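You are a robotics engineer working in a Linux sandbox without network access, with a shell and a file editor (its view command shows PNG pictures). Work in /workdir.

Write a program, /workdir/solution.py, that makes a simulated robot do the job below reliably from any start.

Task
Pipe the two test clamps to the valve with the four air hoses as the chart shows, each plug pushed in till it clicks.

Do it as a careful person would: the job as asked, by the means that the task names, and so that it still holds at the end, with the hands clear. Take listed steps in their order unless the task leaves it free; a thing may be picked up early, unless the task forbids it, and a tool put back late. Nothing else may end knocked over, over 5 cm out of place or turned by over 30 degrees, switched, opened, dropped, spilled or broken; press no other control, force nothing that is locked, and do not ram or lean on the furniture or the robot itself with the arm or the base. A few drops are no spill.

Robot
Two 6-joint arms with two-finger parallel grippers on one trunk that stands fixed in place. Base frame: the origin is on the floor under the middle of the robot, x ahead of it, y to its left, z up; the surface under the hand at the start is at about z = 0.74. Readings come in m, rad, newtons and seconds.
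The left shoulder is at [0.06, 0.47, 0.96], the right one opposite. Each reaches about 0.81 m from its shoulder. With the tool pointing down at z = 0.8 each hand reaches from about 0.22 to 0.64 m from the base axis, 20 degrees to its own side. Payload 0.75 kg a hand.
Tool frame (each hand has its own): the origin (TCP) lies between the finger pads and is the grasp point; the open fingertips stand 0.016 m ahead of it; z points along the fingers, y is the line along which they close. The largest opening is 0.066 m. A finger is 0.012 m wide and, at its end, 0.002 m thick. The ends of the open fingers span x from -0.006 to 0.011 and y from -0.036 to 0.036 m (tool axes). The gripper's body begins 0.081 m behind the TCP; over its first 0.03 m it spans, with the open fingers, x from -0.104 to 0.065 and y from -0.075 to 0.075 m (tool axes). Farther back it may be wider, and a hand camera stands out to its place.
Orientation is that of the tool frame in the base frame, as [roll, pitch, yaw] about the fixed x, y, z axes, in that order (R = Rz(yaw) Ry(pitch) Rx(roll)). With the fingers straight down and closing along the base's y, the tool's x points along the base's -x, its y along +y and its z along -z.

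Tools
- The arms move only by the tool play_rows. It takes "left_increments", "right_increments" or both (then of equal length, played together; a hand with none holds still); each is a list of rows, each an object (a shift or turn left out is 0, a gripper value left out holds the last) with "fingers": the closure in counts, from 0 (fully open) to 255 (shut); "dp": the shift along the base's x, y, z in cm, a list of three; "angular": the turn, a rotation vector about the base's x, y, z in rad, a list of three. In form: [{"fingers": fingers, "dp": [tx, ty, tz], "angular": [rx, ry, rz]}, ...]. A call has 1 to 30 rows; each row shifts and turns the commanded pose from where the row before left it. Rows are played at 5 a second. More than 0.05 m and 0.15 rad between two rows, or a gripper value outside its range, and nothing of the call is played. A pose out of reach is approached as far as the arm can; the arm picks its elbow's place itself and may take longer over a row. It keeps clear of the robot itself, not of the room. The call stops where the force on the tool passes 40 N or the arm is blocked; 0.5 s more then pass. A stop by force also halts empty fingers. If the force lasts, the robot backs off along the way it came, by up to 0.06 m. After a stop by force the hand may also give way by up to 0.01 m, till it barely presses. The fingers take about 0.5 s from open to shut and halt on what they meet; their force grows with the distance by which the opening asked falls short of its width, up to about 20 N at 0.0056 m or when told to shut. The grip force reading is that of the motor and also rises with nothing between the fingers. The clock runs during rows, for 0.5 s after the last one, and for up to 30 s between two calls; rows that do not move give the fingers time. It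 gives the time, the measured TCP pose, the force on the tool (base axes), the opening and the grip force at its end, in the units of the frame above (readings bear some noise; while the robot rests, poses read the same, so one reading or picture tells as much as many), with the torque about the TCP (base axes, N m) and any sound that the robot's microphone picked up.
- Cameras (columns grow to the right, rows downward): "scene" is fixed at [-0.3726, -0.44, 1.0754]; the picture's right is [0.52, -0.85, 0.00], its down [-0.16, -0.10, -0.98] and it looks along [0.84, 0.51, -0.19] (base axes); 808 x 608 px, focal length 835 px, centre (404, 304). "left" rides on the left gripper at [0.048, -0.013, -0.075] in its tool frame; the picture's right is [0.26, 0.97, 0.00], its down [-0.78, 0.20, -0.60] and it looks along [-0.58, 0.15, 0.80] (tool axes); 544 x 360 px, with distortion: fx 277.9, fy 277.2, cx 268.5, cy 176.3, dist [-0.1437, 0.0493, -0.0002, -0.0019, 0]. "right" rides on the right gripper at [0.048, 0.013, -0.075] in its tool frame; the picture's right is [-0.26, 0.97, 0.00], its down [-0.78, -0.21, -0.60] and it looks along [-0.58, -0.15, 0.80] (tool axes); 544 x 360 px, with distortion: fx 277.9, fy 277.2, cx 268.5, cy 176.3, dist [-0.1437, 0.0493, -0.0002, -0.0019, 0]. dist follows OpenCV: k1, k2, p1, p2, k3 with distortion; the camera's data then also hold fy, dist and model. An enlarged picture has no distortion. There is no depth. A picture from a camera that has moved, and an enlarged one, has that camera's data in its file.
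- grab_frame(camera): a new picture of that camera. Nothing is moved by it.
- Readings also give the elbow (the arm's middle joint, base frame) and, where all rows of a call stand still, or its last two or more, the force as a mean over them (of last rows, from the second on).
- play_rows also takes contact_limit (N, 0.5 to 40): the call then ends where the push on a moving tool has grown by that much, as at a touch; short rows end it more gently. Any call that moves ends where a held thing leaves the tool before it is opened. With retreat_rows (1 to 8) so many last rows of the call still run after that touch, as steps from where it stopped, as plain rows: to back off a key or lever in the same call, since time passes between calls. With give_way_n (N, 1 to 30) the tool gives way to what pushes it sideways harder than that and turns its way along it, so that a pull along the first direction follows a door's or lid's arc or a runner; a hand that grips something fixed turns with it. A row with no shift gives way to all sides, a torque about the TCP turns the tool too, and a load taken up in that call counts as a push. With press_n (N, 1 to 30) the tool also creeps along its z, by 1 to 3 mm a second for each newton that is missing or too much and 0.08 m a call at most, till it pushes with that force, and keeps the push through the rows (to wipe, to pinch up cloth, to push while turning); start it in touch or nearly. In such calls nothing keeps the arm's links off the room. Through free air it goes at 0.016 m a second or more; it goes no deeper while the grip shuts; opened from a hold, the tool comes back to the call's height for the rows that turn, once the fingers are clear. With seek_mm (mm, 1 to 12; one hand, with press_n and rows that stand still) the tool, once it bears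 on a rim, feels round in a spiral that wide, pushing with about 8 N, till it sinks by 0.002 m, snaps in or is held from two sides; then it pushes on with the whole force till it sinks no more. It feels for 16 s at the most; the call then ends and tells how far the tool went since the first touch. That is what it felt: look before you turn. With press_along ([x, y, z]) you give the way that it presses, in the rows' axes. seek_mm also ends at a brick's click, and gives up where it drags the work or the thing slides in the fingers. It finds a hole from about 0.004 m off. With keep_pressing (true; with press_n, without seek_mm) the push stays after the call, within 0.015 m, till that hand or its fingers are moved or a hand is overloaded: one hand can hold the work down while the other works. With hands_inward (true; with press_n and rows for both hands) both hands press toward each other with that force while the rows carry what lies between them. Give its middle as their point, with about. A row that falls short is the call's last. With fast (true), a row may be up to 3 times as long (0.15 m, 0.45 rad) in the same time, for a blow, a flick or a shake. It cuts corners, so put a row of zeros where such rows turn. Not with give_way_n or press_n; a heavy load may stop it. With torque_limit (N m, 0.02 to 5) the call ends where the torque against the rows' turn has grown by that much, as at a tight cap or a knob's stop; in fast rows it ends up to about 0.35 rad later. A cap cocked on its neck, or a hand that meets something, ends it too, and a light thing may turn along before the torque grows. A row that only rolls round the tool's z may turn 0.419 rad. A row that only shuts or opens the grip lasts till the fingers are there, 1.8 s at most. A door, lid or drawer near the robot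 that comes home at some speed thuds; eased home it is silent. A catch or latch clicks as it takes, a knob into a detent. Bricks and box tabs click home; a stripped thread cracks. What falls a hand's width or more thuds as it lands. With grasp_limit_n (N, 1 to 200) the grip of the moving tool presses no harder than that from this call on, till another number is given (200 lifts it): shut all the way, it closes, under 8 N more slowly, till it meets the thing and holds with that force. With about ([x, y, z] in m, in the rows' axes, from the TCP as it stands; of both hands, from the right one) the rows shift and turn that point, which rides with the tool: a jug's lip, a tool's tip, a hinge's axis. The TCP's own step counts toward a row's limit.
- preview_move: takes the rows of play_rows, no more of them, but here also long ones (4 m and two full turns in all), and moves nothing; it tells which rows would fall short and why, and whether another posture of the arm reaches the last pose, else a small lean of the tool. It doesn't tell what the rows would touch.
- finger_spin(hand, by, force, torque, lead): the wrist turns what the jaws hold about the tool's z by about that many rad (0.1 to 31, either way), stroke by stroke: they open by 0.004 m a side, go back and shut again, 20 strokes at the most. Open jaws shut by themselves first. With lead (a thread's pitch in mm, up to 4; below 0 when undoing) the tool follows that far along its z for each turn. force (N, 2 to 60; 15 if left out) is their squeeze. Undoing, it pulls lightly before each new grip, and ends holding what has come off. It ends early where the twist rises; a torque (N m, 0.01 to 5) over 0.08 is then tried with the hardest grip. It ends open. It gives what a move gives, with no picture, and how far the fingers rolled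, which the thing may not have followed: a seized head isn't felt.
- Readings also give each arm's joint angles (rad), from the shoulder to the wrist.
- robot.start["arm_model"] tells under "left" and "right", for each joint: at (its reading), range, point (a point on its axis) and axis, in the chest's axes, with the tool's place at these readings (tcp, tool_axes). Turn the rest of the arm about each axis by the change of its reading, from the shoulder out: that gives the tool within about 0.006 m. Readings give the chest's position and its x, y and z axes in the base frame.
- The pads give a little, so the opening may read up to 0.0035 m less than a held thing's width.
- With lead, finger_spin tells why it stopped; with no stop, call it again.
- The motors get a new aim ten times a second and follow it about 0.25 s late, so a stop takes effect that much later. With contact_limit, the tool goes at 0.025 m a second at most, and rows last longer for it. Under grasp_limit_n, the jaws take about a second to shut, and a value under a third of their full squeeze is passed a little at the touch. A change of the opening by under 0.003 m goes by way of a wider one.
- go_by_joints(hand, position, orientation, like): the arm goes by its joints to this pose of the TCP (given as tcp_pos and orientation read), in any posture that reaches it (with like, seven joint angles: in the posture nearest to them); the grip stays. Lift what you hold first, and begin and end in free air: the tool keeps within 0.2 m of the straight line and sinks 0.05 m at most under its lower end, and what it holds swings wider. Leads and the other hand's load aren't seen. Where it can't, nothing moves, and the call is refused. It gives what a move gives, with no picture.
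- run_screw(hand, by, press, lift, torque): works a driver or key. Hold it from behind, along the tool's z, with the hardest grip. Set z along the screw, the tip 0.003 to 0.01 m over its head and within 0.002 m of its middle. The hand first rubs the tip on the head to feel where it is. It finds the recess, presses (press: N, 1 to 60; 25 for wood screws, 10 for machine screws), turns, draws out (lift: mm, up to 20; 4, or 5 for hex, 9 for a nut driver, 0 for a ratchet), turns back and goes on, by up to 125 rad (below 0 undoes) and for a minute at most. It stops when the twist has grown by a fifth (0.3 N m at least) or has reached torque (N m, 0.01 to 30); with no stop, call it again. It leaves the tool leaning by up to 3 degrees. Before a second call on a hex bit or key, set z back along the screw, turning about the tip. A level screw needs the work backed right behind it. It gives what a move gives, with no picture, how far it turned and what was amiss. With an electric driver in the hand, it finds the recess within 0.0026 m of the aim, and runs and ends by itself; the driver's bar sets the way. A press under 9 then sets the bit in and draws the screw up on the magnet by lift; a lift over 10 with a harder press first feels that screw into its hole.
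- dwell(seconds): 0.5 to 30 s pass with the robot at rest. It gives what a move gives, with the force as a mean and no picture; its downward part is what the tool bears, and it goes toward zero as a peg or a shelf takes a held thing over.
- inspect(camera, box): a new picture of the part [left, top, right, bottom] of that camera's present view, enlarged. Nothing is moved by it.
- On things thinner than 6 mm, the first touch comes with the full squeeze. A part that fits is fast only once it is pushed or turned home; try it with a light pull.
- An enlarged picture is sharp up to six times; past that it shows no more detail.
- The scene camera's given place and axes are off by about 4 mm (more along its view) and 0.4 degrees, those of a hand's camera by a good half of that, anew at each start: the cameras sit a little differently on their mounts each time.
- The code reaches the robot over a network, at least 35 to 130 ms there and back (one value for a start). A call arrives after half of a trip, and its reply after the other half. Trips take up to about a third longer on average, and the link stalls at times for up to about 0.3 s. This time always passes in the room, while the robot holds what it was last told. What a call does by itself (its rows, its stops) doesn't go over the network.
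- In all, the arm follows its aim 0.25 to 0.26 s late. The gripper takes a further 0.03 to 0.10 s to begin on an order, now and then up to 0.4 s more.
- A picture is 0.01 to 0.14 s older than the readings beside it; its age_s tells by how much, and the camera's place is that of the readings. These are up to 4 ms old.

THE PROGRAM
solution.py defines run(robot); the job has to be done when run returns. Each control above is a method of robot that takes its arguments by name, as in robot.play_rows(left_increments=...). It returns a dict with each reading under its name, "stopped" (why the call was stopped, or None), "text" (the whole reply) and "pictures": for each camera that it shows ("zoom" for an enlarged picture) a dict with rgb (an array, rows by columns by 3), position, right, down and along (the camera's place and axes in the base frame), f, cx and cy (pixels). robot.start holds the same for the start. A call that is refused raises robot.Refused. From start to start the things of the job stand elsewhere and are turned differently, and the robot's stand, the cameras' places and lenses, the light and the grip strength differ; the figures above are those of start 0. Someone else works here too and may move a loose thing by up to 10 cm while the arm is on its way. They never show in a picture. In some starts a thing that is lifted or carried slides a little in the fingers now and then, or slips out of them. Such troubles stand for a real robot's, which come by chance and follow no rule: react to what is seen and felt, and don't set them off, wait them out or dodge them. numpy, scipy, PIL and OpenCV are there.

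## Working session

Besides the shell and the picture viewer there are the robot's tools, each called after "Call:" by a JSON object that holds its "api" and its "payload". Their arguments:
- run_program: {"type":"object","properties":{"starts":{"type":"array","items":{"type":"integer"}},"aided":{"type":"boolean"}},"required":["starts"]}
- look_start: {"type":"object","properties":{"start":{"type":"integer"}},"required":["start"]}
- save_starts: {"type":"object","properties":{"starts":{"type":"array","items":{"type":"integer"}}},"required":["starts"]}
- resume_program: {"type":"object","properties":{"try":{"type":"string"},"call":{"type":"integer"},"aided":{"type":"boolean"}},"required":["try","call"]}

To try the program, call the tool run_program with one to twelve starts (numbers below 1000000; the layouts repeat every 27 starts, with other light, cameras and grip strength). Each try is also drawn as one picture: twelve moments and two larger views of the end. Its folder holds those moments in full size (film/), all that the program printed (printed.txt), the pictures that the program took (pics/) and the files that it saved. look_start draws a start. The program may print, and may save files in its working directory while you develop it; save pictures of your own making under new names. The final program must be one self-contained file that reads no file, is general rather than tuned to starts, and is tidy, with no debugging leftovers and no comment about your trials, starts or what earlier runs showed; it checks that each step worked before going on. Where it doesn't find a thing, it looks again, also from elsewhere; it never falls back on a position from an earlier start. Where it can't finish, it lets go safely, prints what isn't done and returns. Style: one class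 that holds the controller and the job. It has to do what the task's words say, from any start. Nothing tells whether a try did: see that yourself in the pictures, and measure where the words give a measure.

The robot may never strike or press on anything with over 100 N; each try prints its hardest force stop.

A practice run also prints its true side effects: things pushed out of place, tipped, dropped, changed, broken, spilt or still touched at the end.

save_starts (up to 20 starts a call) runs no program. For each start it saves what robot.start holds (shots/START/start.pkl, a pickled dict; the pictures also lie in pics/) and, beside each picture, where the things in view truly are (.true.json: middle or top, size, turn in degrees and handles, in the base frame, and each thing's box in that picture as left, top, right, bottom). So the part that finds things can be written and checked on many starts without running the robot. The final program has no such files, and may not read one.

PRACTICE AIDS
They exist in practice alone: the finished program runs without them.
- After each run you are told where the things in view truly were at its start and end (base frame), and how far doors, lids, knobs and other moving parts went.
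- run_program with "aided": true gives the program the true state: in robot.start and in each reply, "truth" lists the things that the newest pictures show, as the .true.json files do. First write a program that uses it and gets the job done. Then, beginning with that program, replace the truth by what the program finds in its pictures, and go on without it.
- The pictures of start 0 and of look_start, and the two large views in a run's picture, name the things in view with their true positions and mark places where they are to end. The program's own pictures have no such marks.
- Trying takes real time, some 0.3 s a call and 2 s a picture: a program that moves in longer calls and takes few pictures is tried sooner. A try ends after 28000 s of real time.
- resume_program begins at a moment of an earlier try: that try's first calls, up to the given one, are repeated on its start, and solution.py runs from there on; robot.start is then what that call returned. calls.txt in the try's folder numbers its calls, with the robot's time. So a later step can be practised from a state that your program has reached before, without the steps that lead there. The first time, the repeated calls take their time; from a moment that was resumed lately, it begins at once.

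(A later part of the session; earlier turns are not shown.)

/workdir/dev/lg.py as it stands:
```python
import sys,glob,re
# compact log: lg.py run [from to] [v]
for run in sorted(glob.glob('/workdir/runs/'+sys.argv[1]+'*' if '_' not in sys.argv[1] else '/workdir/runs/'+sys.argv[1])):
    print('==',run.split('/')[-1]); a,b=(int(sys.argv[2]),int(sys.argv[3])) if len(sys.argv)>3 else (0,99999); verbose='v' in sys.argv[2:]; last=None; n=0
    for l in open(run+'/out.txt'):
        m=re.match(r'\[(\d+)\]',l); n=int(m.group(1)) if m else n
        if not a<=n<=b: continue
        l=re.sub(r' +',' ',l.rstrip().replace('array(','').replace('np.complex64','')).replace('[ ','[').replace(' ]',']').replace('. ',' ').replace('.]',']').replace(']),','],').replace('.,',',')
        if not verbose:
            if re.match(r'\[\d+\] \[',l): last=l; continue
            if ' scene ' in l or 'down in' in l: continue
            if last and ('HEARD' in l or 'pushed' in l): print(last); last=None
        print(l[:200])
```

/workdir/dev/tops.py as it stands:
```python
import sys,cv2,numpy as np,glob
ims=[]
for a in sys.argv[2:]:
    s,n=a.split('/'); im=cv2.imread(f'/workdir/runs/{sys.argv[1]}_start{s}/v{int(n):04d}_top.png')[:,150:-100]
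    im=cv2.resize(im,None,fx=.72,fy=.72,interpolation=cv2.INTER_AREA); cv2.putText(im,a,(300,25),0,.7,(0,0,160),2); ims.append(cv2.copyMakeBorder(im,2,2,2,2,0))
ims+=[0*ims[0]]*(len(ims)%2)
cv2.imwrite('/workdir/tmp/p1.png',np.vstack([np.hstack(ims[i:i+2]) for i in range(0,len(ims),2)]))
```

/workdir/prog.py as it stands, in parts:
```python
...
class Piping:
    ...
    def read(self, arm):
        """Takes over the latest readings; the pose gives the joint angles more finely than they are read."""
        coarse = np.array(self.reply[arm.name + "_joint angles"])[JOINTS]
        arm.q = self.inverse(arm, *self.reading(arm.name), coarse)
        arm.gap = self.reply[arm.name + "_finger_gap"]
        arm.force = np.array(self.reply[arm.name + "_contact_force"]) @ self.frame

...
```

```bash
cd /workdir && python3 - <<'E'
import glob,re
for f in sorted(glob.glob('runs/079*/out.txt')):
    txt=open(f).read().split('ROUND')
    for i,r in enumerate(txt[:-1]):
        m=re.search(r'\[(\d+)\]   end \[ *(-?[\d.]+) +(-?[\d.]+)',r); c=re.search(r"ATTEMPT shift \['(\w+)",r); fit=re.search(r'fitted (\d)',r)
        if m and float(m.group(2))<-255 and 'RECOVER' not in r and int(fit.group(1))%2:
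            col=c.group(1); goal=re.search(r'let go \w+ \[(.*?)\]',r).group(1).split()[:5]; grip=re.findall(r'close \[(.*?)\]',r)[-1].split()[:2]
            nxt=re.search(r'scene %s 4 .*true (.*)'%col,txt[i+1]).group(1)
            print(f[14:17],m.group(1),col,*grip,'|',*goal,[t for t in eval(nxt) if t[2]<30 or t[0]<-40][:1])
E
for s in 285/599/640 295/441/467 295/878/940 ; do IFS=/ read a b c <<< $s; python3 dev/lg.py 079_start$a $b $c | grep "==\|tow plan\|close\|taken\|RECOV\|end \|let go\|JOINTS\|TEXT" | cut -c1-230; done; python3 dev/tops.py 079 292/555 285/599 295/441 295/533 295/878 295/939 284/752 284/783 2>&1 | tail -1; ls runs/079_start295/v09*top.png
```

```text
273 397 green -230.4 -25.2 | -140.1 -139.5 19.9 90.4 -0.8 [(-12, -143, 11, 10)]
273 612 blue -220.6 84.3 | -139.8 183. 22.7 -90.5 -0.3 [(-173, 425, 8, 83)]
274 245 green -219.4 -43.6 | -140.4 -132.2 19.4 90.3 0. [(-122, -387, 7, -73)]
274 555 blue -225.6 90.9 | -138.4 186.2 20.8 -89.8 -20. [(-98, 344, 7, 49)]
275 175 blue -215.1 88.4 | -140. 177.5 22.3 -89.9 -20.3 [(-313, 113, -201, -158)]
275 207 blue -221.6 90.5 | -138.9 183.1 24. -90. -20. [(-242, 368, 9, 73)]
275 615 green -225.3 -43. | -138.9 -137.3 20.5 90. -20.1 [(-161, -334, 9, -66)]
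280 324 blue -219.5 85.4 | -140.3 183.5 20.2 -90.3 0.1 [(-203, 423, 8, 85)]
281 292 green -242.1 -40.8 | -140. -147. 20.4 90.2 0.7 [(-215, -129, 8, 122)]
281 699 blue -231.1 96.1 | -115.1 189.1 21.6 -90. -1.2 [(-175, 413, 8, 81)]
282 286 blue -230.6 87.6 | -140. 186.8 21.2 -90.2 -19.9 [(-175, 368, 8, 67)]
282 638 green -226.2 -38.9 | -140.6 -134.3 23.2 89.7 -20.5 [(-300, -55, -208, -159)]
282 698 green -228.1 -49.8 | -138.7 -134.1 21.7 90.2 -20.3 [(-113, -328, 8, -60)]
283 381 blue -233.5 86.2 | -140.2 190.4 23.3 -90.2 -20.5 [(-223, 375, 9, 77)]
283 593 green -226.1 -20.9 | -140.2 -136. 22.3 90. -20.4 [(-122, -313, 9, -63)]
284 223 blue -207.3 90.6 | -139.4 177.4 20.6 -90.6 -1.1 [(-301, 125, -196, 148)]
284 253 blue -224.1 81. | -140.6 182.7 21.8 -90.5 -0.4 [(-181, 256, 9, 10)]
284 561 green -232.8 -41. | -138.9 -140.3 21.6 90.1 -20.1 [(-142, -333, 9, -62)]
284 752 red -207.1 -73.7 | -139.4 -176.1 20.2 90.3 -0.4 [(-300, -106, -197, -162)]
284 812 red -233.2 -83.1 | -139.2 -189.8 21.8 90.5 -20.3 [(-287, -125, -197, -147)]
284 904 red -233.7 -92.6 | -157.4 -190.7 23. 90.2 -20.2 [(-283, -122, -191, -146)]
284 938 red -238.3 -78.8 | -160.3 -190.6 22.3 90.2 -20.3 [(-100, -380, 9, -73)]
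285 263 green -226.6 -36.5 | -137.5 -133.6 23.8 90.4 -20.8 [(-90, -320, 8, -57)]
285 566 blue -203.4 92.7 | -139.2 174.7 19. -89.9 -20.3 [(-222, 402, 8, 93)]
287 262 green -240.1 -30.6 | -139.8 -141.9 20.7 90.1 0. [(-57, -350, 8, -60)]
287 491 blue -219.4 93.9 | -139.4 182.3 20. -90. 0. [(-178, 429, 8, 87)]
292 174 green -226.3 -35.4 | -140.1 -135.5 21.4 89.9 -20.2 [(-183, -349, 7, -75)]
292 490 blue -225.7 81.3 | -139. 185.9 22.2 -90.2 -20.3 [(-143, 379, 7, 67)]
295 467 green -192.1 -34.9 | -120.1 -115.8 20.8 90.1 -19.5 [(-304, -110, -190, -163)]
295 500 green -217.4 -82.6 | -138.7 -135.1 22. 90.1 -19.6 [(-296, -60, -196, -174)]
== 079_start285
[599] end [-221 399 7.5]
[599] tow plan left r 0.0075 [-217.3 401.1 19 92 0 18] open 25 cost 1.44 -> [-120 390 23 90 0 0] 0.4
[603] close [-215.1 399.4 19 92.7 0 18] open 25 cost 1.44
[608] TEXT left hand out of reach, approached as far as the arm can: row 1 (row 1: the arm would meet the robot's body; short by 0.004 m and 0.0 rad)
[608] JOINTS [0.017, 0.18, 0.0, 2.595, 0.098, 0.684, 1.644] [0.339, -0.15, 0.0, 1.286, 0.6, 1.682, 2.012]
[608] RECOVER RuntimeError('the left arm fell short')
[608] let go left [-211.4 399.5 33.2 92.9 0.4 17.9] gap 25.0
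[619] end [-221 400 7.5]
[619] tow plan left r 0.0075 [-217.3 402.1 19 92 0 18] open 25 cost 1.44 -> [-120 410 23 90 0 0] 0.3
[623] close [-215 399.4 19 92.6 0 18] open 25 cost 1.44
[629] TEXT left hand out of reach, approached as far as the arm can: row 1 (row 1: the arm would meet the robot's body; short by 0.004 m and 0.0 rad)
[629] JOINTS [0.014, 0.192, 0.0, 2.594, 0.106, 0.677, 1.63] [0.164, -0.12, 0.0, 1.25, 0.651, 1.775, 1.871]
[629] RECOVER RuntimeError('the left arm fell short')
[629] let go left [-210.8 399.1 31.1 92.7 -0.1 17.9] gap 25.0
[640] end [-221 398 7.5]
[640] tow plan left r 0.0033 [-206.2 292.4 17.2 98.6 0 10] open 16 cost 1.44 -> [-120 310 21.2 90 0 0] 0.5
== 079_start295
[441] end [-489.4 17 3.3]
[441] tow plan right r 0.0033 [-226.4 -50.4 17.1 5.5 -20 0] open 16 cost 1.5 -> [-140 -150 21.1 90 -20 0] 0.2
[445] close [-225.8 -42.7 17.1 0.4 -20 0] open 16 cost 1.5
[456] TEXT right hand out of reach, approached as far as the arm can: row 1 (row 1: the arm would meet the robot's body; short by 0.003 m and 0.0 rad)
[456] JOINTS [0.539, -0.255, 0.0, 1.365, 0.515, 1.574, 2.244] [1.068, 0.672, 0.0, 1.707, 0.351, 0.963, 0.819]
[456] RECOVER RuntimeError('the right arm fell short')
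[456] let go right [-226 -42.8 14.6 0.4 -20 0] gap 17.2
[467] end [-484.5 29.2 3.3]
[467] tow plan right r 0.0033 [-190.7 -47.7 17.1 0.9 -20 0] open 16 cost 1.5 -> [-120 -130 21.1 90 -20 0] 0.2
== 079_start295
[878] end [-443.2 85.4 3.3]
[878] tow plan right r 0.0033 [-177.6 -55.8 17.1 354.9 -20 0] open 16 cost 1.5 -> [-120 -130 21.1 90 -20 0] 0.3
[882] close [-204.3 -24.1 17.1 36.8 -20 0] open 16 cost 1.5
[884] close [-194.8 -41.8 17.1 32.8 -20 0] open 16 cost 1.5
[886] close [-202.2 -38 17.1 35 -20 0] open 16 cost 1.5
[898] RECOVER RuntimeError('the right fingers do not hold what they should')
[898] let go right [-202.5 -33.2 15.9 35 -18.7 0.4] gap 0.0
[909] end [-444.9 80 3.3]
[909] tow plan right r 0.0033 [-203.4 -58.7 17.1 17.8 -20 0] open 16 cost 1.5 -> [-120 -150 21.1 90 -20 0] 0.3
[913] close [-214.6 -38.5 18.2 26.7 -20 10] open 16 cost 1.94
[915] close [-215.1 -37.2 18.2 21.6 -20 10] open 16 cost 1.94
[928] RECOVER RuntimeError('the right fingers do not hold what they should')
[928] let go right [-215.5 -35.6 16.9 21.7 -19.3 11] gap 0.0
[939] RECOVER RuntimeError('no loose hose is in sight')
runs/079_start295/v0909_top.png
runs/079_start295/v0939_top.png
```

View /workdir/tmp/p1.png

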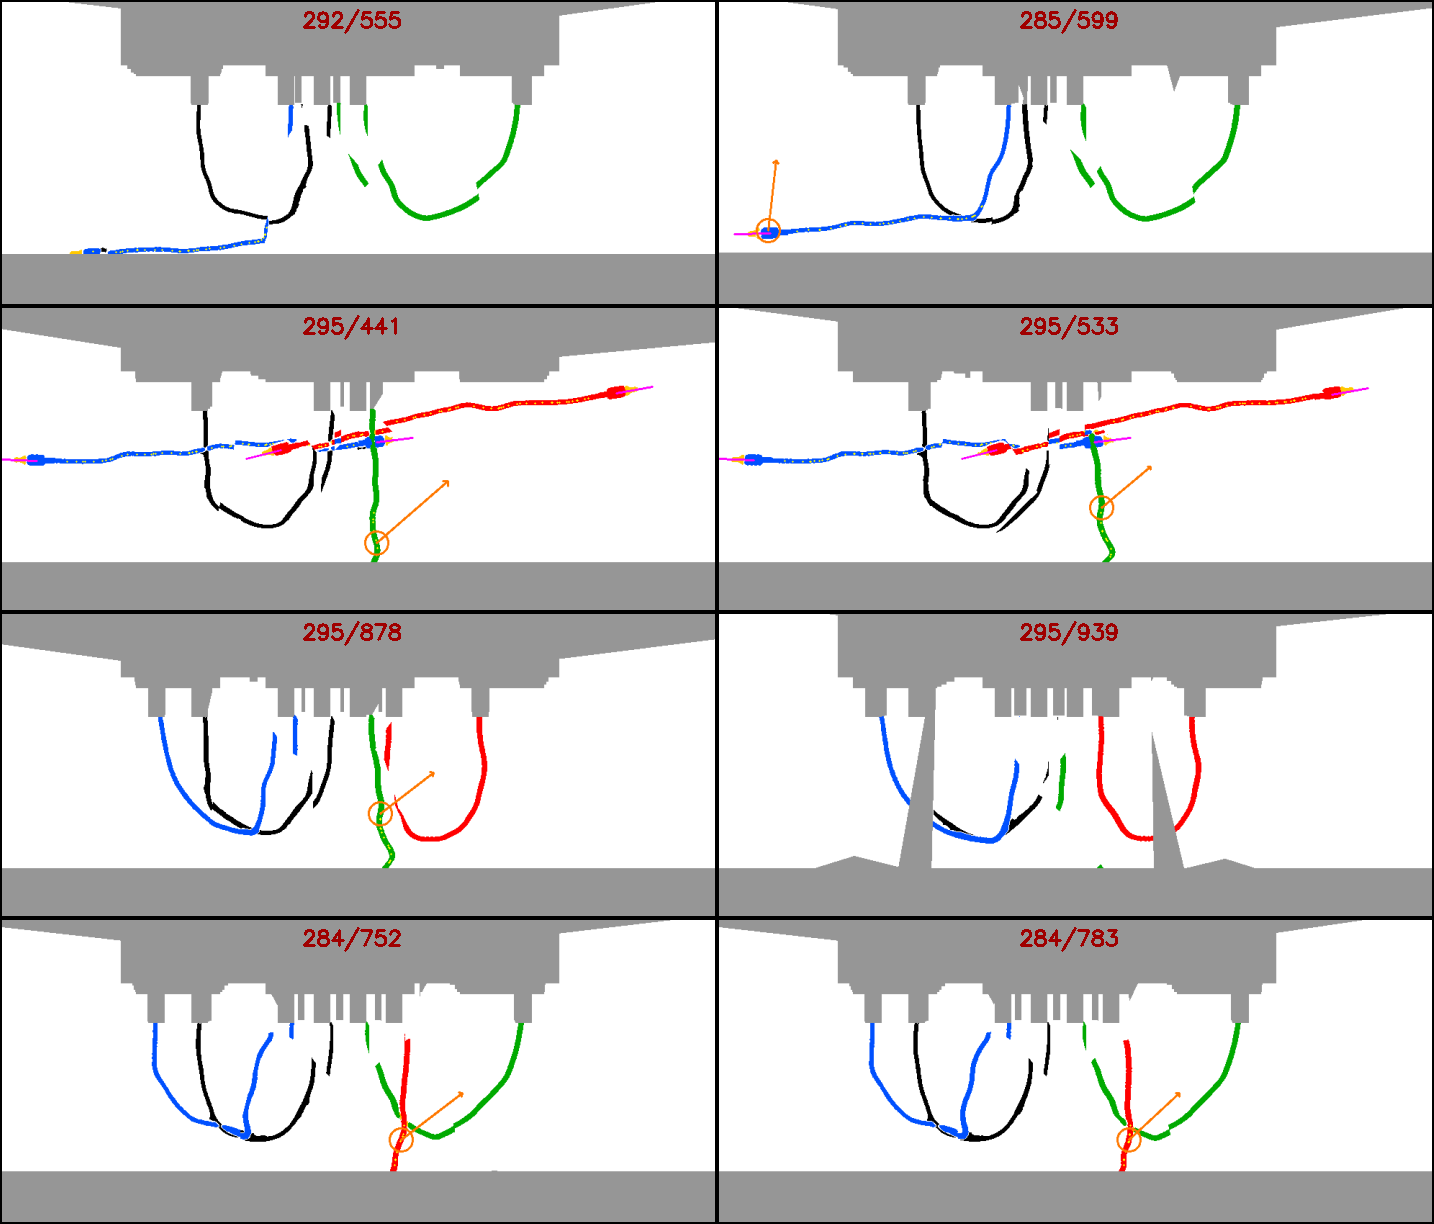

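```bash
cd /workdir; ls; cmp prog.py src/prog_079.py && echo same; wc prog.py; awk 'length>120' prog.py | wc -l; diff src/prog_065.py prog.py
```

```text
__pycache__
dev
pics
prog.py
runs
shots
solution.py
src
start0
tmp
same
 1321  8220 68757 prog.py
0
39c39
< GRID = np.stack(np.meshgrid(np.arange(-0.32, 0.1, 0.001), np.arange(-0.62, 0.62, 0.001),
---
> GRID = np.stack(np.meshgrid(np.arange(-0.32, 0.14, 0.001), np.arange(-0.62, 0.62, 0.001),
89a90,92
> # The directions from a fitted plug in which its hose is led when it is hauled up over the bench's edge.
> HAULING = np.array([[-0.66, 0, 0.75], [-0.09, 0.09, 0.99], [-0.18, 0.49, 0.85], [-0.24, 0.79, 0.56],
>                     [-0.3, 0.94, 0.17]])
480,481d482
<         if length(self.pose(arm)[:3] - pose[:3]) > 0.02:
<             self.move(arm, pose, pace=0.035)
483a485,486
>         if length(self.pose(arm)[:3] - pose[:3]) > 0.02:
>             self.move(arm, pose, pace=0.035)
487a491,494
>     def spread_fingers(self, arm, pose):
>         """Opens the fingers as wide as they may be at this pose over the bench."""
>         self.set_fingers(arm, 0.027 if pose[0] > -0.05 else 0.045)
> 
666c673
<         """Sleeves of this colour with brass at one end."""
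---
>         """Sleeves of this colour with brass at one end, beyond which the hose does not go on."""
682c689,690
<             score = sleeve + brass + (hose - flanks) / 2
---
>             onwards = share(masks[colour], (24, 28, 32), range(-12, 13, 3))
>             score = sleeve + brass + (hose - flanks) / 2 - 2 * onwards
852c860
<         self.set_fingers(arm, 0.027 if grip.pose[0] > -0.05 else 0.045)
---
>         self.spread_fingers(arm, grip.pose)
934a943
>         """Eases the fingers open, and spreads them once they are clear, so that no hose stays caught."""
937a947
>         self.spread_fingers(arm, self.pose(arm))
1007a1018,1039
>     def carrying(self, scene, end, grip, goal):
>         """The way through the air from the hold to the goal."""
>         lift = [0, 0, min(0.04 + 0.55 * length(end - grip.spot.place), 0.16)]
>         path = np.array([self.over_bench(shifted(pose, lift)) for pose in (grip.arm.put_down, goal)])
>         if end[0] < self.edge:
>             path[1, 0] = -0.09
>         for anchor in scene.anchors:
>             ways = path[:, :3] - anchor
>             room = np.sqrt(np.maximum(self.leash(scene, grip.spot, end) ** 2 - ways[:, 2] ** 2, 0.06 ** 2))
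>             path[:, :2] = anchor[:2] + ways[:, :2] * np.minimum(room / length(ways[:, :2]), 1)[:, None]
>         return [*path, goal]
> 
>     @staticmethod
>     def hauling(scene, start, goal):
>         """The way for a hose that hangs from its fitted plug over the edge: up over that plug, down along the rig."""
>         anchor, mirror = scene.anchors[0], scene.arm.mirror[:3]
>         span = length(start[:3] - anchor)
>         path = np.array([(start + goal) / 2] + [goal] * len(HAULING))
>         path[:-1, :3] = anchor + min(0.92 * span, 0.2) * HAULING * mirror
>         path[-1, 1] = anchor[1] + 0.57 * span * mirror[1]
>         return path
> 
1017,1026c1049,1054
<         lift = [0, 0, min(0.04 + 0.55 * length(end - planned.spot.place), 0.16)]
<         path = np.array([self.over_bench(shifted(pose, lift)) for pose in (arm.put_down, goal)])
<         if end[0] < self.edge:
<             path[1, 0] = -0.09
<         for anchor in scene.anchors:
<             ways = path[:, :3] - anchor
<             room = np.sqrt(np.maximum(self.leash(scene, planned.spot, end) ** 2 - ways[:, 2] ** 2, 0.06 ** 2))
<             path[:, :2] = anchor[:2] + ways[:, :2] * np.minimum(room / length(ways[:, :2]), 1)[:, None]
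<         self.move(arm, *path, pace=0.018)
<         self.move(arm, goal, pace=0.018)
---
>         if scene.anchors and end[0] < self.edge:
>             path = self.hauling(scene, arm.put_down, goal)
>         else:
>             path = self.carrying(scene, end, planned, goal)
>         self.move(arm, *path[:-1], pace=0.018)
>         self.move(arm, path[-1], pace=0.018)
```

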